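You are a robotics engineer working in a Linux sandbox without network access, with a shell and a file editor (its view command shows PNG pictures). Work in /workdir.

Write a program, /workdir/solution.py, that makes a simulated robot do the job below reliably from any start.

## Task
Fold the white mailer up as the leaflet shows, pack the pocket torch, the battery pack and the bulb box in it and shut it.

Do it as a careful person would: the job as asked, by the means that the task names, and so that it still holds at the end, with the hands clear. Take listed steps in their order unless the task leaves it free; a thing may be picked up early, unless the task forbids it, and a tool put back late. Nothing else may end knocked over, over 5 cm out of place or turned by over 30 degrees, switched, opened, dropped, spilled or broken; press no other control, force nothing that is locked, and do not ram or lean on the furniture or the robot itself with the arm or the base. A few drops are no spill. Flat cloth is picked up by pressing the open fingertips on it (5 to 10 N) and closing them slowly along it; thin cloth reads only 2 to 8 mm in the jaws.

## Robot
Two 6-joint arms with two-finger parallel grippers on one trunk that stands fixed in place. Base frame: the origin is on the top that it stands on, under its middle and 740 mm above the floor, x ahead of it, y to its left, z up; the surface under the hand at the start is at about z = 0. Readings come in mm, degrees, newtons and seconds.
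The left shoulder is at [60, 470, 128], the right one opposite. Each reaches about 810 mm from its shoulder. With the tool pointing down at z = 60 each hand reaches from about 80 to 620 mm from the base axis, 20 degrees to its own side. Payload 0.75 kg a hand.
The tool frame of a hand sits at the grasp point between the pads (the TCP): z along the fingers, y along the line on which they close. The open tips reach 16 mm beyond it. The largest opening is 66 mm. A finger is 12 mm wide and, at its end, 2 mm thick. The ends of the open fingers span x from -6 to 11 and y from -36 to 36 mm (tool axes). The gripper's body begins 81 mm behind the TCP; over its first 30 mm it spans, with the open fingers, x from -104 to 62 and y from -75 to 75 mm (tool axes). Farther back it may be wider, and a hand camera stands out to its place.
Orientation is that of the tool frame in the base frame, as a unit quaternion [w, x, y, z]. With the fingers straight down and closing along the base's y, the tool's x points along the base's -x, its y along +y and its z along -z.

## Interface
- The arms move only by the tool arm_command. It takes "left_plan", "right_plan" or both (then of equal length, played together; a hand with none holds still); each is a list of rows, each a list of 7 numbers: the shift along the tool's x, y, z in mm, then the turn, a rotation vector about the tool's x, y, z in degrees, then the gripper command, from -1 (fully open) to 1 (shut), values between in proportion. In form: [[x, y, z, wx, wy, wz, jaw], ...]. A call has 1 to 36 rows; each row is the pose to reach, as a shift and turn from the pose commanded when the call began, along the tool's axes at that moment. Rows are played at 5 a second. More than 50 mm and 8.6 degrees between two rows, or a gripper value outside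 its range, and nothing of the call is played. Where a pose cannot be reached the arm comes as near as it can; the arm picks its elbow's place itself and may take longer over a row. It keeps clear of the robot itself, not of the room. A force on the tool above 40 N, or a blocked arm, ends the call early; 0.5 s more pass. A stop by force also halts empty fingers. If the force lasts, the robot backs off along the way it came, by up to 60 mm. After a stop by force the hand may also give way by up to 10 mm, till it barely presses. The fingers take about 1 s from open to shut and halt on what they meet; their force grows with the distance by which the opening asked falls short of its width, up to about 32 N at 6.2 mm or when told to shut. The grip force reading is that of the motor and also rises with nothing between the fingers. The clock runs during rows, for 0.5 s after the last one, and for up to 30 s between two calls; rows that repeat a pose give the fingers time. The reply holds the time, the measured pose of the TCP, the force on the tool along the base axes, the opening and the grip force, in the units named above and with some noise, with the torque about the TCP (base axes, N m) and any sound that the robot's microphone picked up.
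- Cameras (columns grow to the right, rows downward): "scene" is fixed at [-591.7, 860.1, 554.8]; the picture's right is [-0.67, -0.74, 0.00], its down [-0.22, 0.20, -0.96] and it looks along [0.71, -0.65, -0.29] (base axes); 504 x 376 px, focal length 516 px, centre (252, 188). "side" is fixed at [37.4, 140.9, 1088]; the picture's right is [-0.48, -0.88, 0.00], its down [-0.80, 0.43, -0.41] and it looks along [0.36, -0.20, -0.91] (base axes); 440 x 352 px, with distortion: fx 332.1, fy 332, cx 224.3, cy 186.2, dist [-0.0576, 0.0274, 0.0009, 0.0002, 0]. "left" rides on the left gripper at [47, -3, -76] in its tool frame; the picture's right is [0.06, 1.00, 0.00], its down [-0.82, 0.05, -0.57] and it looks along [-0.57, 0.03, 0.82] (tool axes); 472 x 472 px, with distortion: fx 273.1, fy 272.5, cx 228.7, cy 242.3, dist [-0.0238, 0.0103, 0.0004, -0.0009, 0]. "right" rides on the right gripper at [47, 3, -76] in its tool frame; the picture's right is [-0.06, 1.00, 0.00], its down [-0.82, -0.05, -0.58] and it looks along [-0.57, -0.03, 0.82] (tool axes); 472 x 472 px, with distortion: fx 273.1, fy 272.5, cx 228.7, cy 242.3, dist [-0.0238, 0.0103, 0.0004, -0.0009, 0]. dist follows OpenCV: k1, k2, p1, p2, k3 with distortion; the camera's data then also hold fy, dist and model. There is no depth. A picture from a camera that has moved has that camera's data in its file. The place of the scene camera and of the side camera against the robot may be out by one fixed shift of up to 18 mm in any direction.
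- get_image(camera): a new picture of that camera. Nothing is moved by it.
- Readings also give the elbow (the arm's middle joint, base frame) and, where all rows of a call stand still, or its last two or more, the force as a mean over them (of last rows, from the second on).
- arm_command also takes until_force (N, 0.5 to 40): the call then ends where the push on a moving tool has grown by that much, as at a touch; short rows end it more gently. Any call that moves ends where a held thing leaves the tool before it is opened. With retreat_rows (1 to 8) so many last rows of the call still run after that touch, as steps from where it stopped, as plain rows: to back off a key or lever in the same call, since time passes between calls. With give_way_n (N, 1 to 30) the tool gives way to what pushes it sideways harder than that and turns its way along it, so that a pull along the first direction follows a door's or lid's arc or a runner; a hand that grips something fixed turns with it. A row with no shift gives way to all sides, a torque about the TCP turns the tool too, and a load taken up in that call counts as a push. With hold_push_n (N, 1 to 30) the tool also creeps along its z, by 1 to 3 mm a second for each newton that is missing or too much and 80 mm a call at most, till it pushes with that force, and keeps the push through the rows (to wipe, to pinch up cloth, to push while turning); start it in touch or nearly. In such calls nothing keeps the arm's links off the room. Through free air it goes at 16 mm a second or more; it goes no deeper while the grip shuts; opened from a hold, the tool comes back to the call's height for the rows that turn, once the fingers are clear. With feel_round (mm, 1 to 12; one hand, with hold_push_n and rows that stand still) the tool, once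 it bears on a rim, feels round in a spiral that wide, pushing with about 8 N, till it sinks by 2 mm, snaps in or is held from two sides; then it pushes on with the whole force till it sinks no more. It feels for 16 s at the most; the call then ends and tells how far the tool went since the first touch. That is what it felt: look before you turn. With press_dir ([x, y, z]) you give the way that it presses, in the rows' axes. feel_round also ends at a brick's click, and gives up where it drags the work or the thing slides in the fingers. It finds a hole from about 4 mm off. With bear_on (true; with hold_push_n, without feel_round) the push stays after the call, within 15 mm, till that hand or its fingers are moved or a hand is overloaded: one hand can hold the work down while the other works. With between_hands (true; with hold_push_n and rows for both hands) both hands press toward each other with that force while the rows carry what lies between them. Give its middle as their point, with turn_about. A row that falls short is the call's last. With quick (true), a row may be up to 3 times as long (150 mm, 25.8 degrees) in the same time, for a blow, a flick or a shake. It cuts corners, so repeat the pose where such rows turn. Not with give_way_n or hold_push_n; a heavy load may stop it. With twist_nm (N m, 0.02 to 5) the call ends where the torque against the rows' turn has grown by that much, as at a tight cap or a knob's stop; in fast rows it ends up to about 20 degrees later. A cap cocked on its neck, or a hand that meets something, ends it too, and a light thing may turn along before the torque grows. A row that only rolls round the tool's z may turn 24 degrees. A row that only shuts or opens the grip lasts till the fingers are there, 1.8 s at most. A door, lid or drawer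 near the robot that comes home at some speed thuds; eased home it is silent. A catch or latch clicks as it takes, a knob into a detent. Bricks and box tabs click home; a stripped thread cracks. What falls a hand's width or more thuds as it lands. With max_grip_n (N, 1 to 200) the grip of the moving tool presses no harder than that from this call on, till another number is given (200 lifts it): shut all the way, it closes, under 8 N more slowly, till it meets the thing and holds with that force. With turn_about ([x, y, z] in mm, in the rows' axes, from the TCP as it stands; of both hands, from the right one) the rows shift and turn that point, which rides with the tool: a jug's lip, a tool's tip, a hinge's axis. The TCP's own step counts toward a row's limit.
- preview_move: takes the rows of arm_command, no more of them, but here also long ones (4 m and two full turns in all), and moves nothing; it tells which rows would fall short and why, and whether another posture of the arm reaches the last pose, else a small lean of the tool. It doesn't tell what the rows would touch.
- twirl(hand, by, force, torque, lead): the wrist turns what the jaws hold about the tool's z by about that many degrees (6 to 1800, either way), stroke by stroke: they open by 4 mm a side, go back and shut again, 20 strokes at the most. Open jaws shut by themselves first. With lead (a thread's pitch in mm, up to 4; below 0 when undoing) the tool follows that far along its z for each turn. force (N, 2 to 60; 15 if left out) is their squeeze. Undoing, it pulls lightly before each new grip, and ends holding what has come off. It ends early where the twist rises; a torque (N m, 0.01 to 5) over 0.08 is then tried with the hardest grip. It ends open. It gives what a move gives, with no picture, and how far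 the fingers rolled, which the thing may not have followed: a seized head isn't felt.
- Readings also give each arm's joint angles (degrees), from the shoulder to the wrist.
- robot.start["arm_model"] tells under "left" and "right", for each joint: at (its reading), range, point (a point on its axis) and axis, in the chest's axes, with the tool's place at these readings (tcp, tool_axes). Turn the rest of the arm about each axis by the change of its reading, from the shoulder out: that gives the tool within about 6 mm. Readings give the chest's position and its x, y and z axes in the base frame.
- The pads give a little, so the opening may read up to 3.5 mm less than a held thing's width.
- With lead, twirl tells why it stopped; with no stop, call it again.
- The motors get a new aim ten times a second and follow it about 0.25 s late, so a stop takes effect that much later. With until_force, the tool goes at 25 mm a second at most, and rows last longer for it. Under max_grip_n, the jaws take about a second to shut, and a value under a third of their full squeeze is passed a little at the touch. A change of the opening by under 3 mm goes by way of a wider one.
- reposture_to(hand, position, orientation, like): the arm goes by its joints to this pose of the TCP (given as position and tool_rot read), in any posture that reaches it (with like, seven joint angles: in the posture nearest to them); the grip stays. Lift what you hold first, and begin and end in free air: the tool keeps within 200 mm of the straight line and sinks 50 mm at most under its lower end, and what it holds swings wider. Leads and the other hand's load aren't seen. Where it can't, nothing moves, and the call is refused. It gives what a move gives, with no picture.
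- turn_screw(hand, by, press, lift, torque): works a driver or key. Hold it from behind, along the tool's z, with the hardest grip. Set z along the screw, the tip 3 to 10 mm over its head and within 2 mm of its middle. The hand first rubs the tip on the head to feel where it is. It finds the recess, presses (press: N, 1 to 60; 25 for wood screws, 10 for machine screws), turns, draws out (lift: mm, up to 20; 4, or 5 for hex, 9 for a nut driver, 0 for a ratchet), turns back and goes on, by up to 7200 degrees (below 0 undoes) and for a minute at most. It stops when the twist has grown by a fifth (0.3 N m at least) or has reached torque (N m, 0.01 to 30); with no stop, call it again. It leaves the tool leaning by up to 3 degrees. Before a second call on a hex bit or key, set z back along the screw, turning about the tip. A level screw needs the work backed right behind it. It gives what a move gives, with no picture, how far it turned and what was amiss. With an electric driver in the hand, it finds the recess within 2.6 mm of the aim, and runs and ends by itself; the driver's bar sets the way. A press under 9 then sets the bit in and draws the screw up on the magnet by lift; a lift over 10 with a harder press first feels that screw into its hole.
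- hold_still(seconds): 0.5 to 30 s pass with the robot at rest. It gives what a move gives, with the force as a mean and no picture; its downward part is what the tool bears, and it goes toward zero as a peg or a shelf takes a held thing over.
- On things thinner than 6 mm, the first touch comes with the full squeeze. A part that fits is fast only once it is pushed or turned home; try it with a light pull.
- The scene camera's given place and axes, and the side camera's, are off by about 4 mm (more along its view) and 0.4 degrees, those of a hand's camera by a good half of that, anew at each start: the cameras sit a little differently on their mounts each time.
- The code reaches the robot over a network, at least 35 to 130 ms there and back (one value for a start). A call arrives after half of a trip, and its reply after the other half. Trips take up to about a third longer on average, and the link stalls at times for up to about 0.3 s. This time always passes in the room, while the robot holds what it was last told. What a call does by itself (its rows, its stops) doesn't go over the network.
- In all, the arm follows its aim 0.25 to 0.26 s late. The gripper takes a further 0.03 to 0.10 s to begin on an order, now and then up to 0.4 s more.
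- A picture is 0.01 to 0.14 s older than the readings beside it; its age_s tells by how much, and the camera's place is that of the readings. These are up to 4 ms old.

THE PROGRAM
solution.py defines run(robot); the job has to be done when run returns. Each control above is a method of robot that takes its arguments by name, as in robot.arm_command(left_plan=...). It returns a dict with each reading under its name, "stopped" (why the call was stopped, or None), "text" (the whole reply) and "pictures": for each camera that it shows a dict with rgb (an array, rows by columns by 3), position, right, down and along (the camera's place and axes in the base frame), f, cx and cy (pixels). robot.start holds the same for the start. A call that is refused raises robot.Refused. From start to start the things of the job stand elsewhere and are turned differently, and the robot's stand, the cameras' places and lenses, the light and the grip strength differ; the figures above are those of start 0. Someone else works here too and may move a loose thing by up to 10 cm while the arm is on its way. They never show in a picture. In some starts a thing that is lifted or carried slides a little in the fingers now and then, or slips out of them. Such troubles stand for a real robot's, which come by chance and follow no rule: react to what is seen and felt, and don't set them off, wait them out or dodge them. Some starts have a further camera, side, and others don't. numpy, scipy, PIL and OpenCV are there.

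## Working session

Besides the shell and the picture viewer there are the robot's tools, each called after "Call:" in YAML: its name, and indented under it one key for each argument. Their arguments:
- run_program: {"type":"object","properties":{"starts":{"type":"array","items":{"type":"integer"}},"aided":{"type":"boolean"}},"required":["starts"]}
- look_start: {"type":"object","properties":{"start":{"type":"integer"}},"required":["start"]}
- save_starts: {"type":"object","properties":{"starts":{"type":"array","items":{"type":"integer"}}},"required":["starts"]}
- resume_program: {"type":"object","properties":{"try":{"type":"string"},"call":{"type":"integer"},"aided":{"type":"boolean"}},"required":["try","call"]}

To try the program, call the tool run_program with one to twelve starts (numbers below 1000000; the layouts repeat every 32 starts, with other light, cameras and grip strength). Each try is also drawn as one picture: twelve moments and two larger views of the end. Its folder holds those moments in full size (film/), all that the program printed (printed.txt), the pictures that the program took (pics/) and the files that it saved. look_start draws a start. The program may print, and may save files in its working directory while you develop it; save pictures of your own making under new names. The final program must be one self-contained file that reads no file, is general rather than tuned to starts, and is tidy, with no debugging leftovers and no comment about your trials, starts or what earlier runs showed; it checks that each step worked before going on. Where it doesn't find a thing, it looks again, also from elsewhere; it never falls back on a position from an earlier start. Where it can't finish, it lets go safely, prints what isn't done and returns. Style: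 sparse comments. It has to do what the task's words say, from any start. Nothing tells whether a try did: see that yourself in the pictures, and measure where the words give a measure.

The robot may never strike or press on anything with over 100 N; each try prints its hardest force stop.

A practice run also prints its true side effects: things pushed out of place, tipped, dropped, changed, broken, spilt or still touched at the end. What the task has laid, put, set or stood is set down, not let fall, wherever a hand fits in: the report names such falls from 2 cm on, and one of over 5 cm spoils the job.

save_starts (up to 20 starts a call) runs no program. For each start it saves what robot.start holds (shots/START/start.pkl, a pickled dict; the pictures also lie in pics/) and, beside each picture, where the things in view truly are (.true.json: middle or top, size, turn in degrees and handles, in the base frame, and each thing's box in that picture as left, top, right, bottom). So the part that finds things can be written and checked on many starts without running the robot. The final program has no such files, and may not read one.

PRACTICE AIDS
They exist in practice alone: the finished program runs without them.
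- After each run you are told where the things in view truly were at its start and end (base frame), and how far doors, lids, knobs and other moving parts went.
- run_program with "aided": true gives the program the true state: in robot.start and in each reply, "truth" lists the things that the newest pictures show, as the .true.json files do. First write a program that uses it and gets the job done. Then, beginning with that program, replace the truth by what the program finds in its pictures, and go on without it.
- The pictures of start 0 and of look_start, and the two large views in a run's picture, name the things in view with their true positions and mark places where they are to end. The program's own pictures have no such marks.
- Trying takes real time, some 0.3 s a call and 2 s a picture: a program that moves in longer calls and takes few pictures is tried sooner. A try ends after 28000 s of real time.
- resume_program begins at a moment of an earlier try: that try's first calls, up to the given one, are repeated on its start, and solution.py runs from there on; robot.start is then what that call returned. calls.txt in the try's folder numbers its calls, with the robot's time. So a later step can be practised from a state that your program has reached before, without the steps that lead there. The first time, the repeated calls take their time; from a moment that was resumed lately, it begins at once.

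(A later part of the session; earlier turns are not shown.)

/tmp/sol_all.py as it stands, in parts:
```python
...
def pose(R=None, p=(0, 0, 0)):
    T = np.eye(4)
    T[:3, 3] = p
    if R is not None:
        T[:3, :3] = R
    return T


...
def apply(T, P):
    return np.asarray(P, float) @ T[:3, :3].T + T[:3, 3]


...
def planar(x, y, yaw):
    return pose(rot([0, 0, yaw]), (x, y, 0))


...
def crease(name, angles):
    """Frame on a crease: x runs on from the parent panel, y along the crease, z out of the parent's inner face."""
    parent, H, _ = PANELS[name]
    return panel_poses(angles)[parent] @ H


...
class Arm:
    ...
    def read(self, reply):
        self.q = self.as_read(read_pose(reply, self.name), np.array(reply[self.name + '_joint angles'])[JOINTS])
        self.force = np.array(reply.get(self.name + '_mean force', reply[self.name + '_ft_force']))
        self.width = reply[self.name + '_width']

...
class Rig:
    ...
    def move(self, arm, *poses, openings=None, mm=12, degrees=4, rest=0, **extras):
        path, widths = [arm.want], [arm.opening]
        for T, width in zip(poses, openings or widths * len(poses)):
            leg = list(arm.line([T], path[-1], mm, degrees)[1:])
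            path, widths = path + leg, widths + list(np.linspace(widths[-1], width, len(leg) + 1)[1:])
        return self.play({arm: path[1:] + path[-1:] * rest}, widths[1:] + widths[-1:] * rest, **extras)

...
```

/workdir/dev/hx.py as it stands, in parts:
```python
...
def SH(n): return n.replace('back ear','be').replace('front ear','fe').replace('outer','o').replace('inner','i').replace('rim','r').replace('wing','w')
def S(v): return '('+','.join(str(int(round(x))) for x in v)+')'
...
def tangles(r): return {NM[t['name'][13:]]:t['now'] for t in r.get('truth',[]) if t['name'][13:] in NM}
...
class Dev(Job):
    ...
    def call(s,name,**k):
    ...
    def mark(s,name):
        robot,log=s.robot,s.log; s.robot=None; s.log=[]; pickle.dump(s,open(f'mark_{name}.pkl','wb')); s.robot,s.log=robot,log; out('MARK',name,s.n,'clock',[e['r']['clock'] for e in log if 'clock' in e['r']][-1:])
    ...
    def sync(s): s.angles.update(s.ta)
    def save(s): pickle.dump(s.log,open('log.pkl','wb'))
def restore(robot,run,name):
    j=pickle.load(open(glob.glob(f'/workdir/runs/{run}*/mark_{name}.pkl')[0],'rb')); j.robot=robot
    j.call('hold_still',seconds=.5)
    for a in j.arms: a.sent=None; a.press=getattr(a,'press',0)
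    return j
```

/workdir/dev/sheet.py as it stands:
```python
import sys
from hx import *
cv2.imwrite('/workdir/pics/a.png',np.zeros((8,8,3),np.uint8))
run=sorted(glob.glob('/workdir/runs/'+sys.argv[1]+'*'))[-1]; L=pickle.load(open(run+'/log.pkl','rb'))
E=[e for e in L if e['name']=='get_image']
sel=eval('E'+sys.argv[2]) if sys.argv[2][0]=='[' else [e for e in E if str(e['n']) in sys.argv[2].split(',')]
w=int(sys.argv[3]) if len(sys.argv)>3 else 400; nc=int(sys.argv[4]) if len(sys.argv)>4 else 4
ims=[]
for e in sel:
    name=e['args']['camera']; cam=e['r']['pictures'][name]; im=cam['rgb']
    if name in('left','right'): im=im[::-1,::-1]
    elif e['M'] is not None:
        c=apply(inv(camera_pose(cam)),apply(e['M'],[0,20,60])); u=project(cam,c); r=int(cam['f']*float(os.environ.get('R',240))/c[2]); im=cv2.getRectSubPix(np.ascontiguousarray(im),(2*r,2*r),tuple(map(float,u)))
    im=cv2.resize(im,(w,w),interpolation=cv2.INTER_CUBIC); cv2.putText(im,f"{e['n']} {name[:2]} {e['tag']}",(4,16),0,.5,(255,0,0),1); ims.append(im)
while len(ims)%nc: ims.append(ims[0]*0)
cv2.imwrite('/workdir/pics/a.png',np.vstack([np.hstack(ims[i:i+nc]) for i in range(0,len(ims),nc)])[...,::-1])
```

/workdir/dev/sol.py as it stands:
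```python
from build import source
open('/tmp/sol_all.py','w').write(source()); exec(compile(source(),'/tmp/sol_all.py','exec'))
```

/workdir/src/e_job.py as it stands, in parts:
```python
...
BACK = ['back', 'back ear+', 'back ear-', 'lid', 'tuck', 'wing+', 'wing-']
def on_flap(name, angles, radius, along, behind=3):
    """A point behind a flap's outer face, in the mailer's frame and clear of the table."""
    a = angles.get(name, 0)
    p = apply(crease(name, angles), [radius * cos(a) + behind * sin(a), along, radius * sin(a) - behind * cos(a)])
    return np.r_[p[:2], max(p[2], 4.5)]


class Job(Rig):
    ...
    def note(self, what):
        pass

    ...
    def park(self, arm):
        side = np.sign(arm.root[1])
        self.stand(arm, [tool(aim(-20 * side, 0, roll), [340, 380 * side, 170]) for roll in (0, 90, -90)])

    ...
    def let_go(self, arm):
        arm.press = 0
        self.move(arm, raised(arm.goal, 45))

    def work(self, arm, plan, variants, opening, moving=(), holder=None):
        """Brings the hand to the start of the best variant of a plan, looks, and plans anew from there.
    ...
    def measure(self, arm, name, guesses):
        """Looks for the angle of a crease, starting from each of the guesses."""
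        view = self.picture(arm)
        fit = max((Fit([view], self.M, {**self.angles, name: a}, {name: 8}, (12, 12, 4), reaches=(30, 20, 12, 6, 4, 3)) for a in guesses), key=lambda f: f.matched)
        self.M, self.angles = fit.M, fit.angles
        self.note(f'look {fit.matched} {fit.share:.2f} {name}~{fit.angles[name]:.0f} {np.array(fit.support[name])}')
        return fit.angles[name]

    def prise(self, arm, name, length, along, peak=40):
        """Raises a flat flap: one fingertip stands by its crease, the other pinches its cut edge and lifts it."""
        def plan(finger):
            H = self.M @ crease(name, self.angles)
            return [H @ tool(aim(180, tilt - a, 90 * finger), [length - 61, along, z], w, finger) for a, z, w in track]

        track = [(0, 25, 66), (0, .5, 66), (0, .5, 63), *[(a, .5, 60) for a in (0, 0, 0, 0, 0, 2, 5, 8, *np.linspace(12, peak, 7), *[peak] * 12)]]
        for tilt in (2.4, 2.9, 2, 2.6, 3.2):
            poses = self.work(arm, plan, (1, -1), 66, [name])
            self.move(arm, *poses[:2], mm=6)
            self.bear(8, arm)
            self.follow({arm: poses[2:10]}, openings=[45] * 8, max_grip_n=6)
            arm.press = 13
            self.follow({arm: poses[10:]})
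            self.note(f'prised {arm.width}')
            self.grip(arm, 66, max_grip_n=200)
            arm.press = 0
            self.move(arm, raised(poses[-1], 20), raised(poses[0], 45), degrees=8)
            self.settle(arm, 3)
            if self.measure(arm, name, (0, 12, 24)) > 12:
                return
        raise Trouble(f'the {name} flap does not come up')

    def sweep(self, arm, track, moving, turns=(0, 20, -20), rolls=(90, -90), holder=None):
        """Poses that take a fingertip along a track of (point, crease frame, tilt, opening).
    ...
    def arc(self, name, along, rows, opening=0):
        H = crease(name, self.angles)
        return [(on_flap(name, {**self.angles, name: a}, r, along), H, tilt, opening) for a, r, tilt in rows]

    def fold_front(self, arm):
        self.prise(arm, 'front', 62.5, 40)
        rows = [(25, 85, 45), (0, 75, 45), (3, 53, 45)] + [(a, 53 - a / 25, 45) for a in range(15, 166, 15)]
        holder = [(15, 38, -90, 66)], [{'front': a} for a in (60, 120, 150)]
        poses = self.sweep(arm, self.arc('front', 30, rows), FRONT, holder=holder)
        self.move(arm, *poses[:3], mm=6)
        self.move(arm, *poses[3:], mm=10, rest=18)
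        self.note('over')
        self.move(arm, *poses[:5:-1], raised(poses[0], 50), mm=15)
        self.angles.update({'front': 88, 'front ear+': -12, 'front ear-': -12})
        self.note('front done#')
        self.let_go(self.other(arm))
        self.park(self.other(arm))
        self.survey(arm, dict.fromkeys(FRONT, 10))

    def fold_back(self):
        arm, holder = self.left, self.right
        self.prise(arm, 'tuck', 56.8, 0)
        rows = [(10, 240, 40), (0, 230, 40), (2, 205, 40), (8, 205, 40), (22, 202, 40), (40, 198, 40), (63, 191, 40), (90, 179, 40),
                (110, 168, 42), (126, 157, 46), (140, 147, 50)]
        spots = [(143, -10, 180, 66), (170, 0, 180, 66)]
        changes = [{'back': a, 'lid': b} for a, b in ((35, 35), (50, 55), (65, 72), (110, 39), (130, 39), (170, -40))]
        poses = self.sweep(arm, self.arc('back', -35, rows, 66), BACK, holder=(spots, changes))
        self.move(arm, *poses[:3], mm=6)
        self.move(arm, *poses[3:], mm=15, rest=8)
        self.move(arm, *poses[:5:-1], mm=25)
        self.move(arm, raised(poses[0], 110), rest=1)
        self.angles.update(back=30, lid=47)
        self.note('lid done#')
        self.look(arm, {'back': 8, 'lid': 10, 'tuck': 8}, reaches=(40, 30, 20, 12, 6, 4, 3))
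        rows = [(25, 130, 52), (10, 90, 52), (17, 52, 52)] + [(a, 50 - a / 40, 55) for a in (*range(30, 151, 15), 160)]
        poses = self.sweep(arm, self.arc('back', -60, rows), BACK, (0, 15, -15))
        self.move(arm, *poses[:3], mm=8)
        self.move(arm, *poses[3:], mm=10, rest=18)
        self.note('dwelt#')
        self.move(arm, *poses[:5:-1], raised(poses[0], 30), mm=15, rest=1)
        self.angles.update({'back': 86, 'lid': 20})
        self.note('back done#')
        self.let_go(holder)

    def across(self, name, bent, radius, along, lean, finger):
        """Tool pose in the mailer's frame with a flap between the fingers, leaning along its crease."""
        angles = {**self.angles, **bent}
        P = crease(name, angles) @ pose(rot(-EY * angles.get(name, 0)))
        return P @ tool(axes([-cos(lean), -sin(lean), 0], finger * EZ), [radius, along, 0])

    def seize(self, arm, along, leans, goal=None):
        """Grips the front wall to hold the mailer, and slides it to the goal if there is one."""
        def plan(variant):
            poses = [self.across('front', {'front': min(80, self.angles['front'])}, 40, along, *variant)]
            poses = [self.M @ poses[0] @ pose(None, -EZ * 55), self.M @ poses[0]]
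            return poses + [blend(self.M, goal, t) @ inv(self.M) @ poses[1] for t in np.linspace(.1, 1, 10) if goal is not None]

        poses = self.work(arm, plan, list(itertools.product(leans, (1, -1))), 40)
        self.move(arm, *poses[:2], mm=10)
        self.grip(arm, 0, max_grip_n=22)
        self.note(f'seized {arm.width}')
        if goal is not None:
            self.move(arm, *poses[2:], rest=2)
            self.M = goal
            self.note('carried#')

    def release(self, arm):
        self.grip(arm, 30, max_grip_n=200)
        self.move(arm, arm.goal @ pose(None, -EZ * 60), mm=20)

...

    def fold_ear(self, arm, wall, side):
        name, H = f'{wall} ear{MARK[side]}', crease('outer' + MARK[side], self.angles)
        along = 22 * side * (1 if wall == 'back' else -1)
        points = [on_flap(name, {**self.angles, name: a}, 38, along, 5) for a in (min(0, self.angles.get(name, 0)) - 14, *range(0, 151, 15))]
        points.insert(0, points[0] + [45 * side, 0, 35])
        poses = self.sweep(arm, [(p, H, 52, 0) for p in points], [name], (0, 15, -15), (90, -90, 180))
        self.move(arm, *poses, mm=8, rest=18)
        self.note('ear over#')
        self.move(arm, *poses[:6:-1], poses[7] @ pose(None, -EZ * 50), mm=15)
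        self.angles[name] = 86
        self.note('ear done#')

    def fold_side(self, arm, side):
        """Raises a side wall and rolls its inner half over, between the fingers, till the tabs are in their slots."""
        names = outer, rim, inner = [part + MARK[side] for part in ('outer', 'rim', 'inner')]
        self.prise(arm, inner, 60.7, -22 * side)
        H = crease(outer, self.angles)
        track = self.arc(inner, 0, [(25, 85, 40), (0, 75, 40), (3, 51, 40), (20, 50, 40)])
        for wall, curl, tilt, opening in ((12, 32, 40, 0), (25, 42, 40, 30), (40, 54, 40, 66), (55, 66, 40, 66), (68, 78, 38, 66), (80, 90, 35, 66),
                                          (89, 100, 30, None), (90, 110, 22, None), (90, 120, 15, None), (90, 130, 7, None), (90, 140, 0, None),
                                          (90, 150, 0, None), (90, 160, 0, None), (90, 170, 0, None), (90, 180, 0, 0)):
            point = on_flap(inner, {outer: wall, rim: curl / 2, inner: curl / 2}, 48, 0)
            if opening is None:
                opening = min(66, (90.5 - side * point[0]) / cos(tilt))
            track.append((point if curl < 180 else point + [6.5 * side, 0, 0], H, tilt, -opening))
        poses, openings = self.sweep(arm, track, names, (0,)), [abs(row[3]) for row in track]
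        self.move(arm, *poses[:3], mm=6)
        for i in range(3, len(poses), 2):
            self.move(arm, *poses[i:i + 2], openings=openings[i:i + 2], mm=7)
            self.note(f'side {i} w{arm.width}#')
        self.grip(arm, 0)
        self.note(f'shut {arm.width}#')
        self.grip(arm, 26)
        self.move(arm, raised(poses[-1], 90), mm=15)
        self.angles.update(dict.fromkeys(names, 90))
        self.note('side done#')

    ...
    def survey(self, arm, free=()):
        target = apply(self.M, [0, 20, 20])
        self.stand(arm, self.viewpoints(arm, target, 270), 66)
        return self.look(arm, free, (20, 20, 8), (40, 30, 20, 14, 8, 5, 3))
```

```bash
cd /workdir; cat runs/030*/dbg.txt; python3 dev/sheet.py 030 '[-10:]' 280 5
```

```text
 42 work ((0, 245), (-108, -80)): M(2,2,-1)
 51 slid: M(4,-10,-5) r(-111,-83,2) e(-2,0,0) F(-4,-6,9)
 56 look 403 0.98 : M(3,2,0)
 56 work -1 cost 3: M(3,2,0)
 59 look 143 0.97 : M(3,2,0)
 63 prised 60.3: front=40 M(3,2,0) r(41,-77,22) e(1,1,2) F(-3,-7,14)
 66 look 129 0.96 front~16 [2 3]: front=17 M(2,1,0)
 66 work (20, 90) cost 13: M(2,1,0)
 72 hold (15, 38, -90, 66) 30 180 cost 4: M(2,1,0) l(17,37,7) e(2,-1,2) F(2,1,14)
 77 look 135 0.96 : M(0,3,0)
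 80 over: front=159 fe+=-70 fe-=-70 M(2,5,0) r(33,-10,20) e(3,-1,3) F(-3,-11,9)
 82 front done: front=90 fe+=-37 fe-=-37 M(2,5,0) r(30,-131,85) e(0,0,0) F(4,3,-2)
 87 look 345 0.89 front~89 front ear+~-11 front ear-~-12: M(2,2,0)
MARK front 88 clock [128.9]
 88 work -1 cost 2: M(2,2,0)
 92 look 69 0.96 : M(-1,1,0)
 96 prised 44.1: tuck=16 M(0,2,0) l(-1,235,18) e(-1,-1,-2) F(-2,5,7)
 99 look 69 0.97 tuck~15 [43 44]: M(-1,2,0)
 99 work (0, -90) cost 3: M(-1,2,0)
104 hold (170, 0, 180, 66) 20 180 cost 3: M(0,2,0) r(171,-1,6) e(1,-1,2) F(0,2,20)
108 look 90 0.73 : M(-1,2,0)
114 lid done: back=62 M(-1,2,0) l(34,264,173) e(-1,0,1) F(5,-4,0)
115 look 34 0.64 back~39 lid~44 tuck~12: M(-4,2,1)
115 work (0, -90) cost 20: M(-4,2,1)
119 look 0 0.00 : M(-4,2,1)
123 dwelt: back=142 be+=-13 be-=-13 M(0,-12,5) l(66,10,32) e(5,0,12) F(-4,9,8)
125 back done: back=82 be+=-1 M(0,-12,5) l(59,171,82) e(-1,-1,-1) F(4,-5,-3)
130 look 148 0.53 back~82 lid~0: M(2,0,0)
MARK back 130 clock [202.0]
```

View /workdir/pics/a.png

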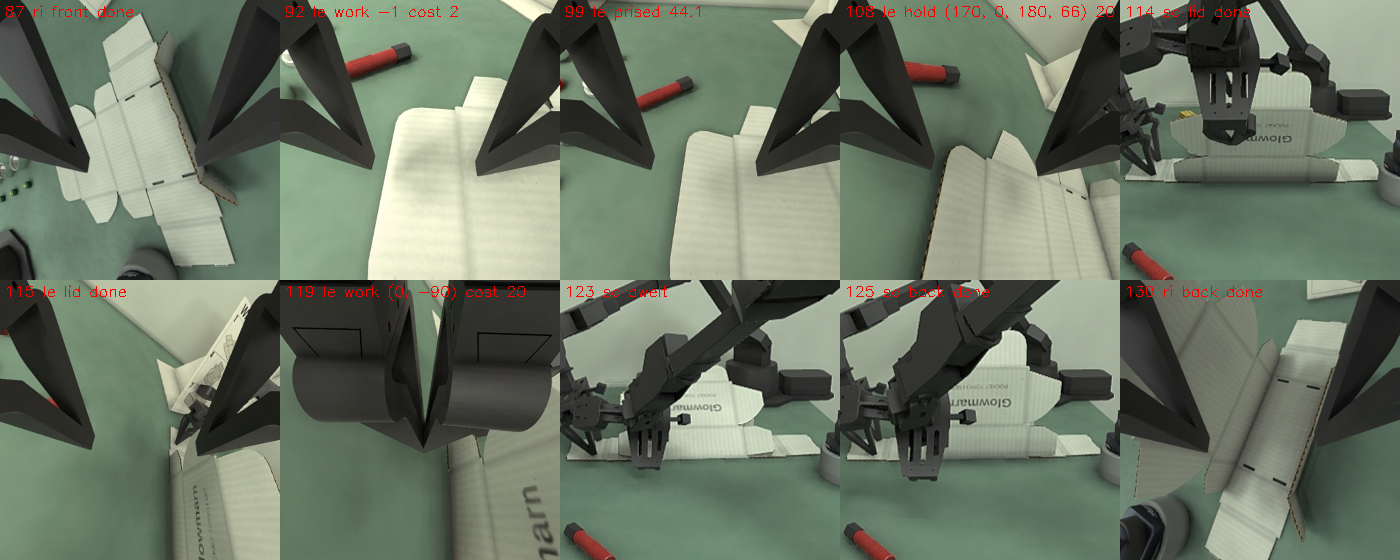

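```bash
cd /workdir/dev; cat > ta.py <<'EOF'
import sys
from hx import *
run=sorted(glob.glob('/workdir/runs/'+sys.argv[1]+'*'))[-1]; L=pickle.load(open(run+'/log.pkl','rb'))
for e in L:
    if int(sys.argv[2])<=e['n']<=int(sys.argv[3]):
        r=e['r']; I=inv(e['M'])
        print(e['n'],e['name'][:3],r.get('clock'),' '.join(f'{SH(k)}={v:.0f}' for k,v in sorted(tangles(r).items()) if abs(v)>1),*[f"{h[0]}{S(apply(I@a['T'],[4,0,16]))} w{a['width']:.0f} F{S(I[:3,:3]@r[h+'_ft_force'])}" for h,a in e['arms'].items() if h+'_ft_force' in r])
EOF
python3 ta.py 030 108 125; ls ../runs/030*/film; tail -5 ../runs/030*/calls.txt
```

```text
108 get None fe+=-37 tuck=16
109 arm 159.0 fe+=-37 tuck=16 l(34,234,25) w66 F(-4,4,1) r(169,-1,6) w66 F(1,2,20)
110 arm 166.8 back=131 front=90 fe+=-37 lid=9 tuck=18 l(26,-86,143) w64 F(1,-6,7) r(169,-1,6) w66 F(0,0,20)
111 arm 168.4 back=134 front=90 fe+=-37 lid=7 tuck=17 l(27,-84,132) w66 F(0,0,3) r(169,-1,6) w66 F(0,0,20)
112 arm 171.4 back=70 front=90 fe+=-37 lid=1 tuck=17 l(36,115,191) w66 F(4,-7,0) r(170,-1,6) w66 F(-2,-2,20)
113 arm 174.8 back=62 front=90 fe+=-37 tuck=17 l(34,264,173) w66 F(5,-4,0) r(170,-1,6) w66 F(-2,0,20)
114 get None back=62 front=90 fe+=-37 tuck=17
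115 get None back=62 front=90 fe+=-37 tuck=17
116 arm 176.7 back=62 front=90 fe+=-37 tuck=17 l(25,266,172) w0 F(5,-3,1) r(167,3,6) w66 F(-1,0,19)
117 rep 178.2 back=62 front=90 fe+=-37 tuck=17 l(59,172,53) w0 F(-4,4,2) r(167,3,6) w66 F(0,1,19)
118 arm 179.2 back=62 front=90 fe+=-37 tuck=17 l(60,171,54) w0 F(-5,3,1) r(167,3,6) w66 F(-2,0,20)
119 get None back=62 front=90 fe+=-37 tuck=17
120 arm 182.5 back=62 front=90 fe+=-37 tuck=17 l(59,104,13) w0 F(-4,4,1) r(167,3,6) w66 F(-3,0,19)
121 arm 190.3 back=142 be+=-12 be-=-12 front=90 fe+=-37 tuck=17 l(66,11,32) w0 F(-4,9,8) r(169,0,6) w66 F(0,-2,21)
122 arm 191.1 back=142 be+=-13 be-=-13 front=90 fe+=-37 tuck=17 l(66,10,32) w0 F(-4,10,7) r(169,0,6) w66 F(-1,-2,20)
123 get None back=142 be+=-13 be-=-13 front=90 fe+=-37 tuck=17
124 arm 195.0 back=82 front=90 fe+=-37 tuck=17 l(59,171,82) w0 F(4,-5,-3) r(169,0,6) w66 F(-2,-2,20)
125 get None back=82 front=90 fe+=-37 tuck=17
00_57s.png
01_67s.png
02_79s.png
03_88s.png
04_99s.png
05_116s.png
06_127s.png
07_142s.png
08_167s.png
09_175s.png
10_191s.png
11_202s.png
126 196.5 s arm_command
127 198.8 s reposture_to
128 200.8 s reposture_to
129 202.0 s reposture_to
130 202.1 s get_image
```

View /workdir/runs/030_start2/film.png

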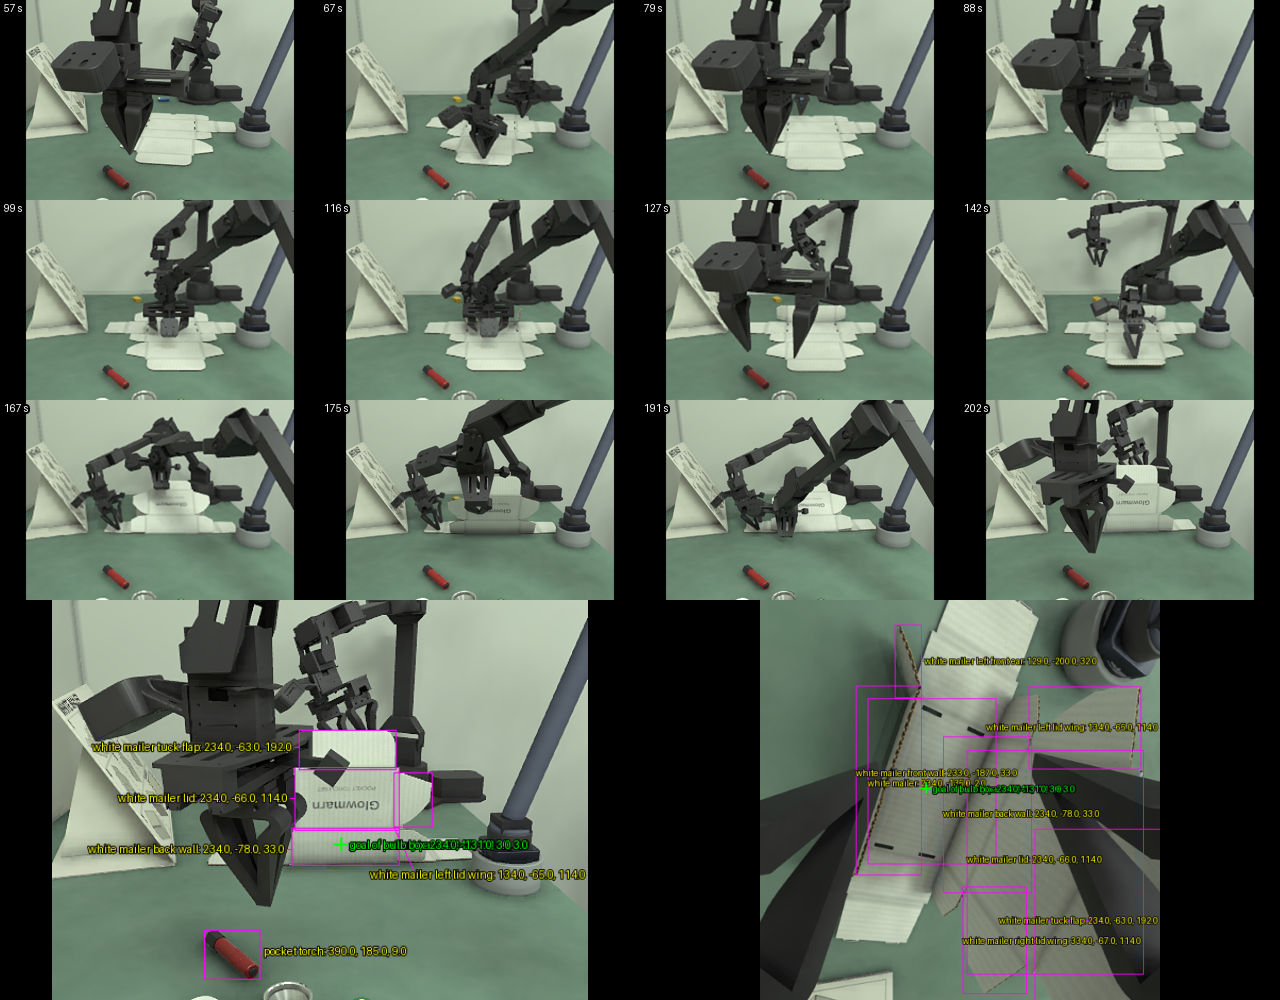

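```bash
cd /workdir; python3 - <<'EOF'
p='src/e_job.py'; s=open(p).read()
a=s.index("        rows = [(10, 240, 40), (0, 230, 40)"); b=s.index("    def across")
s=s[:a]+'''        rows = [(10, 240, 40), (0, 230, 40), (2, 205, 40)] + [(a, 204, max(40, 40 + (a - 90) / 3)) for a in (*range(10, 141, 10), 149)]
        spots = [(143, -10, 180, 66), (170, 0, 180, 66)]
        poses = self.sweep(arm, self.arc('back', -20, rows, 66), BACK, holder=(spots, [{'back': a} for a in range(30, 151, 20)]))
        self.move(arm, *poses[:3], mm=6)
        self.move(arm, *poses[3:], mm=15, rest=2)
        self.note('over#')
        self.call('hold_still', seconds=10)
        self.note('dwelt#')
        self.move(arm, *poses[:10:-1], self.M @ pose(None, (0, 130, 5)) @ inv(self.M) @ poses[11], mm=15)
        self.angles.update(back=85)
        self.note('back done#')
        self.let_go(holder)

'''+s[b:]
s=s.replace("for a in range(15, 166, 15)]","for a in (*range(15, 151, 15), 154)]")
s=s.replace('''        self.move(arm, *poses[3:], mm=10, rest=18)
        self.note('over')
''','''        self.move(arm, *poses[3:], mm=10)
        self.call('hold_still', seconds=10)
        self.note('over')
''')
a=s.index("    def fold_ear"); b=s.index("    def fold_side")
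s=s[:a]+'''    def fold_ear(self, arm, wall, side):
        name, H = f'{wall} ear{MARK[side]}', crease('outer' + MARK[side], self.angles)
        way, track = side * (1 if wall == 'back' else -1), []
        for a in (-50, *range(-30, 151, 15)):
            turn = -way * np.interp(a, (0, 150), (-5, 22) if wall == 'back' else (-5, 10))
            track.append((on_flap(name, {**self.angles, name: a}, 38, 22 * way, 5), H @ planar(0, 0, turn), 52, 0))
        track.insert(0, (track[0][0] + [55 * side, 0, 40], *track[0][1:]))
        poses = self.sweep(arm, track, [name], (0, 10, -10), (90, -90, 180))
        self.move(arm, *poses, mm=8, rest=18)
        self.note('ear over#')
        self.move(arm, *poses[:8:-1], poses[9] @ pose(None, -EZ * 50), mm=15)
        self.angles[name] = 86
        self.note('ear done#')

'''+s[b:]
open(p,'w').write(s)
EOF
cat > dev/x2.py <<'EOF'
from hx import *
def run(robot):
    j=restore(robot,'019','placed'); L,R=j.arms
    try:
        j.turn(planar(225,-110,0)); j.park(L); j.survey(R)
        j.fold_front(R); j.park(R); j.mark('front')
        j.fold_back(); j.park(L); j.sync(); j.survey(R,{'back':10,'lid':15}); j.mark('back')
        j.seize(R,0,(0,-15,15,-30),planar(290,-40,90)); j.release(R); j.survey(R,{'back':10,'lid':15,'front':10}); j.mark('turned')
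        j.seize(R,-45,(-30,-45))
        j.fold_ear(L,'back',1); j.fold_ear(L,'front',1)
        j.release(R); j.park(R); j.seize(L,45,(30,45))
        j.fold_ear(R,'back',-1); j.fold_ear(R,'front',-1)
        j.fold_side(R,-1)
        j.release(L); j.park(L); j.seize(R,-45,(-30,-45))
        j.fold_side(L,1)
        j.release(R); j.park(L); j.park(R); j.mark('sides')
    finally: j.save()
EOF
cd dev; TOP=4 WHY=15 python3 fk.py x2 2 'side ,wing ,look,shut,ear,seized,prised,lid,stra,lean' 2>&1| tail -n +9 | grep -v '^  File\|^    [a-z~ ]*[~^]'
```

```text
 82 work -1 cost 2:
 91 work (0, -90) cost 4:
 94 hold (170, 0, 180, 66) 30 180 cost 4: r(170,0,4) e(0,0,0) F(0,-3,-1)
101 over: l(20,-137,138) e(0,0,0) F(0,-1,-3)
103 dwelt: l(20,-137,138) e(0,0,0) F(0,-1,-3)
105 back done: l(20,160,232) e(0,0,0) F(0,-1,-3)
MARK back 110 clock [113.99999999999999]
      6 fast 16 room 19 q5 17 clear 14 at 24/25 sph3 14 vs (120,66,144) q(83,-10,132,-38,50,106)
      2 fast 9 room 19 q5 35 clear -5 at 24/25 sph2 -5 vs (90,66,156) q(69,-10,127,-14,49,75)
      0 fast 6 room 27 q5 46 clear -19 at 22/25 sph2 -19 vs (90,66,156) q(56,-5,120,7,57,50)
      0 the right hand cannot reach [ 229. -182.  111.] q(56,-5,120,-173,-57,-127)
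110 work (-30, 1) cost 16:
117 carried: r(0,-59,41) e(0,0,0) F(-3,0,-1)
      4 fast 0 room 14 q5 91 clear -1 at 0/3 sph14 -1 vs (-36,48,216) q(50,21,73,-145,-91,-113)
      4 fast 0 room 36 q5 90 clear -1 at 0/3 sph14 -1 vs (-36,48,216) q(50,21,73,35,90,67)
      10 fast 0 room 31 q5 95 clear -3 at 0/3 sph15 -3 vs (-66,48,216) q(64,15,79,0,95,-6)
      13 fast 0 room 30 q5 41 clear -3 at 0/3 sph13 -3 vs (-72,66,174) q(47,-10,127,-113,-41,-119)
MARK turned 123 clock [133.39999999999998]
123 work (-30, -1) cost 2:
      0 fast 9 room 31 q5 24 clear 11 at 17/18 sph3 11 vs (132,60,108) q(56,-4,147,112,24,130)
      0 fast 9 room 31 q5 26 clear 11 at 17/18 sph3 11 vs (132,60,108) q(56,-4,147,-68,-26,-50)
      1 fast 9 room 32 q5 25 clear 11 at 17/18 sph5 11 vs (120,60,90) q(54,-3,146,109,25,-49)
      1 fast 9 room 30 q5 27 clear 11 at 17/18 sph5 11 vs (120,60,90) q(54,-3,146,-71,-27,131)
129 work (0, 90) cost 19:
138 work (-10, -90) cost 9:
148 work (45, -1) cost 2:
      1 fast 11 room 20 q5 32 clear 11 at 17/18 sph3 11 vs (-132,60,108) q(39,-15,158,97,34,136)
      1 fast 11 room 20 q5 34 clear 11 at 17/18 sph3 11 vs (-132,60,108) q(39,-15,158,-83,-36,-44)
      0 fast 11 room 21 q5 33 clear 11 at 17/18 sph5 11 vs (-120,60,90) q(37,-14,157,95,35,-44)
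      0 fast 11 room 21 q5 34 clear 11 at 17/18 sph5 11 vs (-120,60,90) q(37,-14,157,-85,-37,136)
154 work (0, -90) cost 18:
163 work (10, 90) cost 9:
      0 fast 5 room 37 q5 47 clear -1 at 18/31 sph2 -1 vs (-84,-30,60) q(42,8,118,2,52,38)
      1 fast 5 room 33 q5 47 clear -25 at 18/31 sph4 -25 vs (-108,60,114) q(43,7,119,2,51,-141)
      0 the right hand cannot reach [ 316. -232.   41.] q(42,8,118,-178,-52,-139)
      1 the right hand cannot reach [ 308. -232.   41.] q(43,7,119,-178,-52,41)
170 work 1 cost 35:
      0 fast 14 room 35 q5 35 clear -2 at 25/26 sph5 -2 vs (-84,60,114) q(13,-2,142,59,46,-34)
      0 the right hand cannot reach [ 294. -178.   94.] q(13,-2,142,-121,-47,149)
      1 the right hand cannot reach [ 286. -109.   52.] q(14,-3,144,-121,-47,-32)
      1 the right hand cannot reach [ 286. -178.   94.] q(14,-3,144,59,47,148)
180 work (0, 90) cost 37:
209 work (-30, -1) cost 2:
      1 fast 6 room 26 q5 52 clear -1 at 18/31 sph0 -1 vs (84,-30,60) q(51,18,104,0,56,44)
      0 fast 6 room 27 q5 51 clear -25 at 18/31 sph4 -25 vs (108,60,114) q(52,17,106,0,55,-135)
      0 the left hand cannot reach [308. 152.  41.] q(51,16,105,-178,-56,50)
      1 the left hand cannot reach [316. 152.  41.] q(50,17,104,-178,-57,-131)
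215 work -1 cost 36:
      1 fast 12 room 36 q5 32 clear -2 at 25/26 sph5 -2 vs (84,60,114) q(31,3,137,63,37,-27)
      0 the left hand cannot reach [286.  29.  53.] q(31,1,138,-115,-37,-22)
      0 the left hand cannot reach [286. 134.  88.] q(31,1,138,65,37,158)
      1 the left hand cannot reach [294. 134.  88.] q(30,2,136,-115,-38,158)
224 work (0, -90) cost 37:
MARK sides 254 clock [323.80000000000024]
time 324 cpu 4
```

```bash
cd /workdir; python3 - <<'EOF'
p='src/e_job.py'; s=open(p).read()
s=s.replace("poses = self.work(arm, plan, list(itertools.product(leans, (1, -1))), 40)","poses = self.work(arm, plan, list(itertools.product(leans, (1, -1))), 40, () if goal is None else PANELS)")
s=s.replace("self.prise(arm, inner, 60.7, -22 * side)","self.prise(arm, inner, 60.7, -15 * side, 36)")
s=s.replace("track = self.arc(inner, 0, [","track = self.arc(inner, -15 * side, [").replace("inner: curl / 2}, 48, 0)","inner: curl / 2}, 48, -15 * side)")
s=s.replace("self.measure(arm, name, (0, 12, 24)) > 12","self.measure(arm, name, (0, 12, 24)) > 11")
open(p,'w').write(s)
EOF
cd dev; TOP=2 WHY=20 python3 fk.py x2 2 'side ,wing ,look,shut,ear,seized,prised,lid,stra,lean' 2>&1| tail -n +15 | grep -v '^  File\|^    [a-z~ ]*[~^]'
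```

```text
MARK back 110 clock [113.99999999999999]
110 work (0, 1) cost 2:
117 carried: r(0,-59,41) e(0,0,0) F(-3,0,-1)
      4 fast 0 room 14 q5 91 clear -1 at 0/3 sph14 -1 vs (-36,48,216) q(50,21,73,-145,-91,-113)
      4 fast 0 room 36 q5 90 clear -1 at 0/3 sph14 -1 vs (-36,48,216) q(50,21,73,35,90,67)
MARK turned 122 clock [131.39999999999998]
122 work (-30, -1) cost 2:
128 work (0, 90) cost 19:
137 work (-10, -90) cost 9:
147 work (45, -1) cost 2:
153 work (0, -90) cost 18:
162 work (10, 90) cost 9:
      0 fast 5 room 41 q5 47 clear 4 at 18/31 sph2 4 vs (-84,-30,60) q(43,8,119,2,51,39)
      1 fast 5 room 34 q5 46 clear -29 at 16/31 sph4 -29 vs (-132,66,126) q(44,7,120,2,51,-140)
169 work 1 cost 27:
179 work (0, 90) cost 14:
208 work (-30, -1) cost 2:
      1 fast 5 room 30 q5 51 clear 4 at 18/31 sph0 4 vs (84,-30,60) q(52,17,105,0,55,45)
      0 fast 5 room 31 q5 51 clear -29 at 16/31 sph4 -29 vs (132,66,126) q(53,16,107,0,55,-134)
214 work -1 cost 28:
223 work (0, -90) cost 14:
MARK sides 253 clock [321.80000000000024]
time 322 cpu 3
```

Call:
resume_program:
  try: "019_start2"
  call: 41
  aided: true

```text
start 2: the program ran to its end; ended at 468 s after 260 calls; force stops 0; side effects: none; picture: runs/031_start2/film.png
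truly, at the start (base frame, mm): white mailer middle [247.0, -228.0, 2.0], turned -22.0 degrees; pocket torch middle [390.0, 185.0, 9.0], turned -54.0 degrees; white mailer inside top [249.0, -225.0, 3.0], turned -22.0 degrees; battery pack middle [231.0, -447.0, 8.0], turned 1.0 degrees; bulb box middle [353.0, -453.0, 8.0], turned 112.0 degrees; white mailer tuck flap middle [340.0, -2.0, 2.0], turned to -0.0 degrees (shut 90.0, open 0.0); white mailer lid middle [311.0, -74.0, 2.0], turned to -0.0 degrees (shut 90.0, open 0.0); white mailer left lid wing middle [218.0, -36.0, 2.0], turned to 0.0 degrees (shut 90.0, open 0.0); white mailer back wall middle [279.0, -150.0, 2.0], turned to -0.0 degrees (shut 90.0, open 0.0); white mailer left back ear middle [179.0, -111.0, 2.0], turned to 0.0 degrees (shut 90.0, open 0.0); white mailer right lid wing middle [403.0, -112.0, 2.0], turned to 0.0 degrees (shut 90.0, open 0.0); white mailer right front ear middle [316.0, -346.0, 2.0], turned to -0.0 degrees (shut 90.0, open 0.0); white mailer right back ear middle [379.0, -193.0, 2.0], turned to 0.0 degrees (shut 90.0, open 0.0); white mailer right inner wall middle [422.0, -300.0, 2.0], turned to 0.0 degrees (shut 90.0, open 0.0); white mailer right wall top middle [391.0, -287.0, 2.0], turned to 0.0 degrees (shut 90.0, open 0.0); white mailer right outer wall middle [358.0, -274.0, 2.0], turned to -0.0 degrees (shut 90.0, open 0.0)
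truly, at the end (base frame, mm): white mailer middle [283.0, -48.0, 2.0], turned 90.0 degrees; pocket torch middle [364.0, 195.0, 9.0], turned -54.0 degrees; white mailer inside top [279.0, -48.0, 3.0], turned 90.0 degrees; battery pack middle [231.0, -447.0, 8.0], turned 1.0 degrees; bulb box middle [353.0, -453.0, 8.0], turned 112.0 degrees; reflector cup middle [328.0, 360.0, 12.0], turned -90.0 degrees; reflector cup middle [328.0, 435.0, 12.0], turned -90.0 degrees; lens disc middle [408.0, 360.0, 9.0], turned -90.0 degrees; lens disc middle [408.0, 435.0, 9.0], turned -90.0 degrees; lamp module middle [258.0, 360.0, 8.0], turned -90.0 degrees; lamp module middle [258.0, 435.0, 8.0], turned -90.0 degrees; reflector cup middle [329.0, 269.0, 12.0], turned -90.0 degrees; lens disc middle [408.0, 285.0, 9.0], turned -90.0 degrees; alloy thumb nut middle [483.0, 380.0, 9.0], turned 90.0 degrees; lamp module middle [258.0, 285.0, 8.0], turned -90.0 degrees; driver block middle [503.0, 440.0, 13.0], turned -90.0 degrees
truly, parts that move: white mailer tuck flap turns from 90 (shut) to 0 (open) degrees: -0 at the start, -0 to 41.4 on the way, 19.8 at the end; white mailer lid turns from 90 (shut) to 0 (open) degrees: -0 at the start, -0.1 to 10.1 on the way, 0.1 at the end; white mailer left lid wing turns from 90 (shut) to 0 (open) degrees: 0 at the start, 0 to 0.1 on the way, 0.1 at the end; white mailer back wall turns from 90 (shut) to 0 (open) degrees: -0 at the start, -0 to 135.3 on the way, 71.6 at the end; white mailer left back ear turns from 90 (shut) to 0 (open) degrees: 0 at the start, -1.4 to 140.8 on the way, 80.4 at the end; white mailer right lid wing turns from 90 (shut) to 0 (open) degrees: 0 at the start, 0 to 0.1 on the way, 0.1 at the end; white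 mailer right front ear turns from 90 (shut) to 0 (open) degrees: -0 at the start, -41.2 to 155 on the way, 89.3 at the end; white mailer right back ear turns from 90 (shut) to 0 (open) degrees: 0 at the start, -1.4 to 145.9 on the way, 84.1 at the end
```

```bash
cd /workdir; tail -n +10 runs/031*/dbg.txt | cut -c1-170; R=200 python3 dev/sheet.py 031 '[-36:]' 250 6
```

```text
 75 look 135 0.94 : M(1,4,0)
 78 over: front=150 fe+=-41 fe-=-41 M(1,5,0) r(33,-14,25) e(3,-2,0) F(-4,-13,9)
 80 front done: front=89 fe+=-20 fe-=-20 M(1,5,0) r(30,-131,85) e(0,0,0) F(4,2,-2)
 85 look 355 0.91 front~87 front ear+~-18 front ear-~-12: M(2,2,0)
MARK front 86 clock [133.6]
 86 work -1 cost 2: M(2,2,0)
 89 look 71 0.99 : M(0,2,-1)
 93 prised 55.9: tuck=41 M(0,1,-1) l(2,238,22) e(2,1,1) F(-3,8,11)
 96 look 73 0.99 tuck~18 [43 44]: tuck=18 M(1,2,0)
 96 work (0, -90) cost 3: M(1,2,0)
101 hold (170, 0, 180, 66) 30 180 cost 4: M(1,2,0) r(172,-1,7) e(2,-2,3) F(-6,-3,21)
105 look 110 0.94 : M(-1,2,0)
109 over: back=135 lid=10 tuck=24 M(-1,2,0) l(23,-138,147) e(3,0,9) F(-2,5,2)
111 dwelt: M(-1,2,0) l(22,-138,145) e(2,-1,7) F(-1,2,2)
113 back done: back=78 lid=1 tuck=20 M(-1,2,0) l(22,160,231) e(2,0,-1) F(3,-6,1)
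118 look 144 0.48 back~77 lid~1: M(2,0,0)
MARK back 118 clock [196.4]
118 work (0, 1) cost 2: M(2,0,0)
123 look 76 0.69 : M(2,2,0)
125 seized 2.0: front=81 M(3,1,0) r(0,-61,39) e(0,-1,-1) F(0,0,3)
127 carried: back=76 front=79 M(3,-1,0) t1 r(0,-59,42) e(0,0,1) F(-8,6,0)
132 look 216 0.74 back~75 lid~2 front~79: M(0,-2,0)
MARK turned 132 clock [217.6]
132 work (-30, -1) cost 2: M(0,-2,0)
136 look 51 0.84 : M(1,-1,0)
138 seized 2.1: M(1,-1,0) r(-45,-60,41) e(0,1,0) F(0,0,3)
138 work (0, 90) cost 21: M(1,-1,0)
142 look 92 0.79 : M(2,2,0)
145 ear over: back=74 be+=146 M(1,2,0) l(56,34,29) e(1,-2,0) F(5,3,2)
147 ear done: be+=84 M(1,2,0) l(138,18,63) e(-1,0,0) F(-4,-3,-3)
147 work (10, -90) cost 17: M(1,2,0)
149 look 72 0.77 : M(2,3,-1)
152 ear over: fe+=155 M(2,5,0) l(54,-30,27) e(-1,3,0) F(5,3,1)
154 ear done: fe+=90 M(2,4,-1) l(137,-13,61) e(-1,1,0) F(-5,-3,-4)
157 work (45, -1) cost 3: M(2,4,-1)
162 look 69 0.47 : M(5,0,-1)
164 seized 1.9: M(5,0,-1) l(44,-61,41) e(-1,-1,1) F(3,2,2)
164 work (0, -90) cost 21: M(5,0,-1)
170 look 44 0.32 : M(5,0,0)
173 ear over: back=76 be-=141 M(6,0,-1) r(-57,34,29) e(-2,-1,0) F(-4,2,2)
175 ear done: be-=81 M(5,0,-1) r(-139,18,61) e(0,0,-1) F(3,-3,-4)
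175 work (-10, 90) cost 17: M(5,0,-1)
178 look 31 0.84 : back=74 M(2,0,0)
181 ear over: fe-=155 M(1,1,0) r(-55,-33,26) e(0,1,-1) F(-3,2,1)
183 ear done: fe-=90 M(1,1,0) r(-138,-14,62) e(0,0,2) F(3,-3,-2)
183 work 1 cost 26: M(1,1,0)
189 look 31 0.78 : M(3,-1,0)
193 prised 61.1: fe-=86 i-=30 r-=6 M(3,-2,0) r(-185,-17,22) e(-2,-1,3) F(-7,4,15)
196 look 31 0.40 inner-~7 [16 35]: fe-=90 i-=11 r-=-0 M(-1,-7,-2)
196 work 1 cost 22: M(-1,-7,-2)
199 look 22 0.85 : M(-1,-7,-2)
203 prised 60.4: i-=43 r-=3 M(-1,-7,-2) r(-187,-16,21) e(-4,-1,3) F(-9,4,12)
206 look 28 0.56 inner-~15 [19 21]: i-=19 r-=0 M(2,-8,-2)
206 work (0, 90) cost 3: M(2,-8,-2)
210 look 66 0.48 : M(4,-2,0)
213 side 3 w0.0: i-=30 o-=11 r-=6 M(4,-2,0) r(-195,-16,49) e(-2,-1,0) F(-1,-1,-5)
215 side 5 w65.9: i-=41 o-=39 r-=12 M(4,-2,0) r(-166,-16,75) e(-2,-1,0) F(-2,1,-3)
217 side 7 w66.1: be-=83 i-=58 o-=72 M(4,-2,0) r(-97,-16,77) e(0,-1,2) F(-4,3,2)
219 side 9 w63.1: be-=90 i-=84 o-=90 M(4,-2,0) r(-64,-17,51) e(-1,-2,2) F(-4,3,1)
221 side 11 w51.0: i-=106 M(4,-2,0) r(-64,-17,42) e(1,-2,3) F(-5,4,1)
223 side 13 w44.4: i-=126 r-=9 M(4,-2,0) r(-68,-17,34) e(1,-2,2) F(-5,3,2)
  224 !! stopped in row 2 (right hand): the held thing left the tool; the commanded pose is now the measured one
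225 side 15 w30.3: r-=25 M(4,-2,0) r(-73,-17,28) e(0,0,0) F(-2,1,0)
228 side 17 w22.3: r-=34 M(4,-3,0) r(-76,-18,27) e(8,-3,11) F(8,-4,7)
230 shut 19.8: i-=124 r-=39 M(4,-3,0) r(-78,-18,27) e(7,-3,11) F(7,-3,7)
  232 !! stopped in row 4 (right hand): the held thing left the tool; the commanded pose is now the measured one
233 side done: i-=105 r-=23 M(0,0,1) r(-80,-16,56) e(0,0,0) F(0,1,4)
237 work (-30, -1) cost 2: o-=89 M(1,0,1)
242 look 6 0.33 : back=72 be-=81 i-=72 o-=51 r-=17 M(-2,-14,-3)
244 seized 2.0: o-=40 M(-7,2,1) r(-44,-57,41) e(1,3,0) F(-1,1,3)
244 work -1 cost 23: M(-7,2,1)
248 look 25 0.66 : M(-7,2,0)
252 prised 46.9: i+=28 r+=8 M(-7,2,0) l(182,-16,27) e(-1,-1,9) F(11,6,17)
255 look 39 0.57 inner+~11 [32 37]: fe+=80 i+=9 r+=-1 M(2,2,-2)
255 work -1 cost 21: M(2,2,-2)
260 look 34 0.77 : M(1,2,-1)
264 prised 58.9: i+=38 r+=1 M(1,2,-1) l(185,-14,22) e(2,1,4) F(10,5,15)
267 look 57 0.67 inner+~14 [28 41]: fe+=87 i+=16 M(2,-4,0)
267 work (0, -90) cost 4: M(2,-4,0)
273 look 90 0.61 : M(0,0,0)
276 side 3 w0.1: front=78 i+=32 o+=8 r+=9 M(-1,-1,0) l(194,-16,48) e(1,-1,-1) F(3,0,-4)
278 side 5 w65.7: i+=40 o+=39 r+=13 M(-1,-1,0) l(166,-16,75) e(2,0,0) F(6,3,1)
280 side 7 w66.0: be+=87 i+=36 o+=85 r+=11 M(-1,-1,0) l(97,-17,79) e(-1,-2,3) F(6,3,2)
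282 side 9 w62.8: be+=103 fe+=109 i+=45 o+=94 r+=46 M(-1,-1,0) l(63,-17,52) e(0,-2,3) F(6,2,2)
284 side 11 w53.0: be+=95 fe+=92 i+=57 o+=90 r+=60 M(-1,-1,0) l(64,-16,43) e(-1,-1,4) F(7,4,1)
286 side 13 w41.0: be+=92 fe+=90 i+=80 r+=56 M(-1,-1,0) l(68,-16,37) e(-2,-1,6) F(4,0,3)
  287 !! stopped in row 2 (left hand): the held thing left the tool; the commanded pose is now the measured one
288 side 15 w41.6: be+=89 i+=92 o+=88 r+=49 M(-2,-1,0) l(73,-16,38) e(0,0,0) F(6,4,0)
291 side 17 w20.2: i+=113 r+=46 M(-2,-2,0) l(76,-18,36) e(-8,-3,19) F(-7,-3,10)
293 shut 19.8: M(-2,-2,0) l(76,-18,36) e(-8,-3,19) F(-6,-2,11)
296 side done: be+=84 i+=62 o+=50 r+=30 M(1,1,0) l(85,-14,105) e(0,1,-2) F(0,0,-3)
MARK sides 301 clock [468.4]
```

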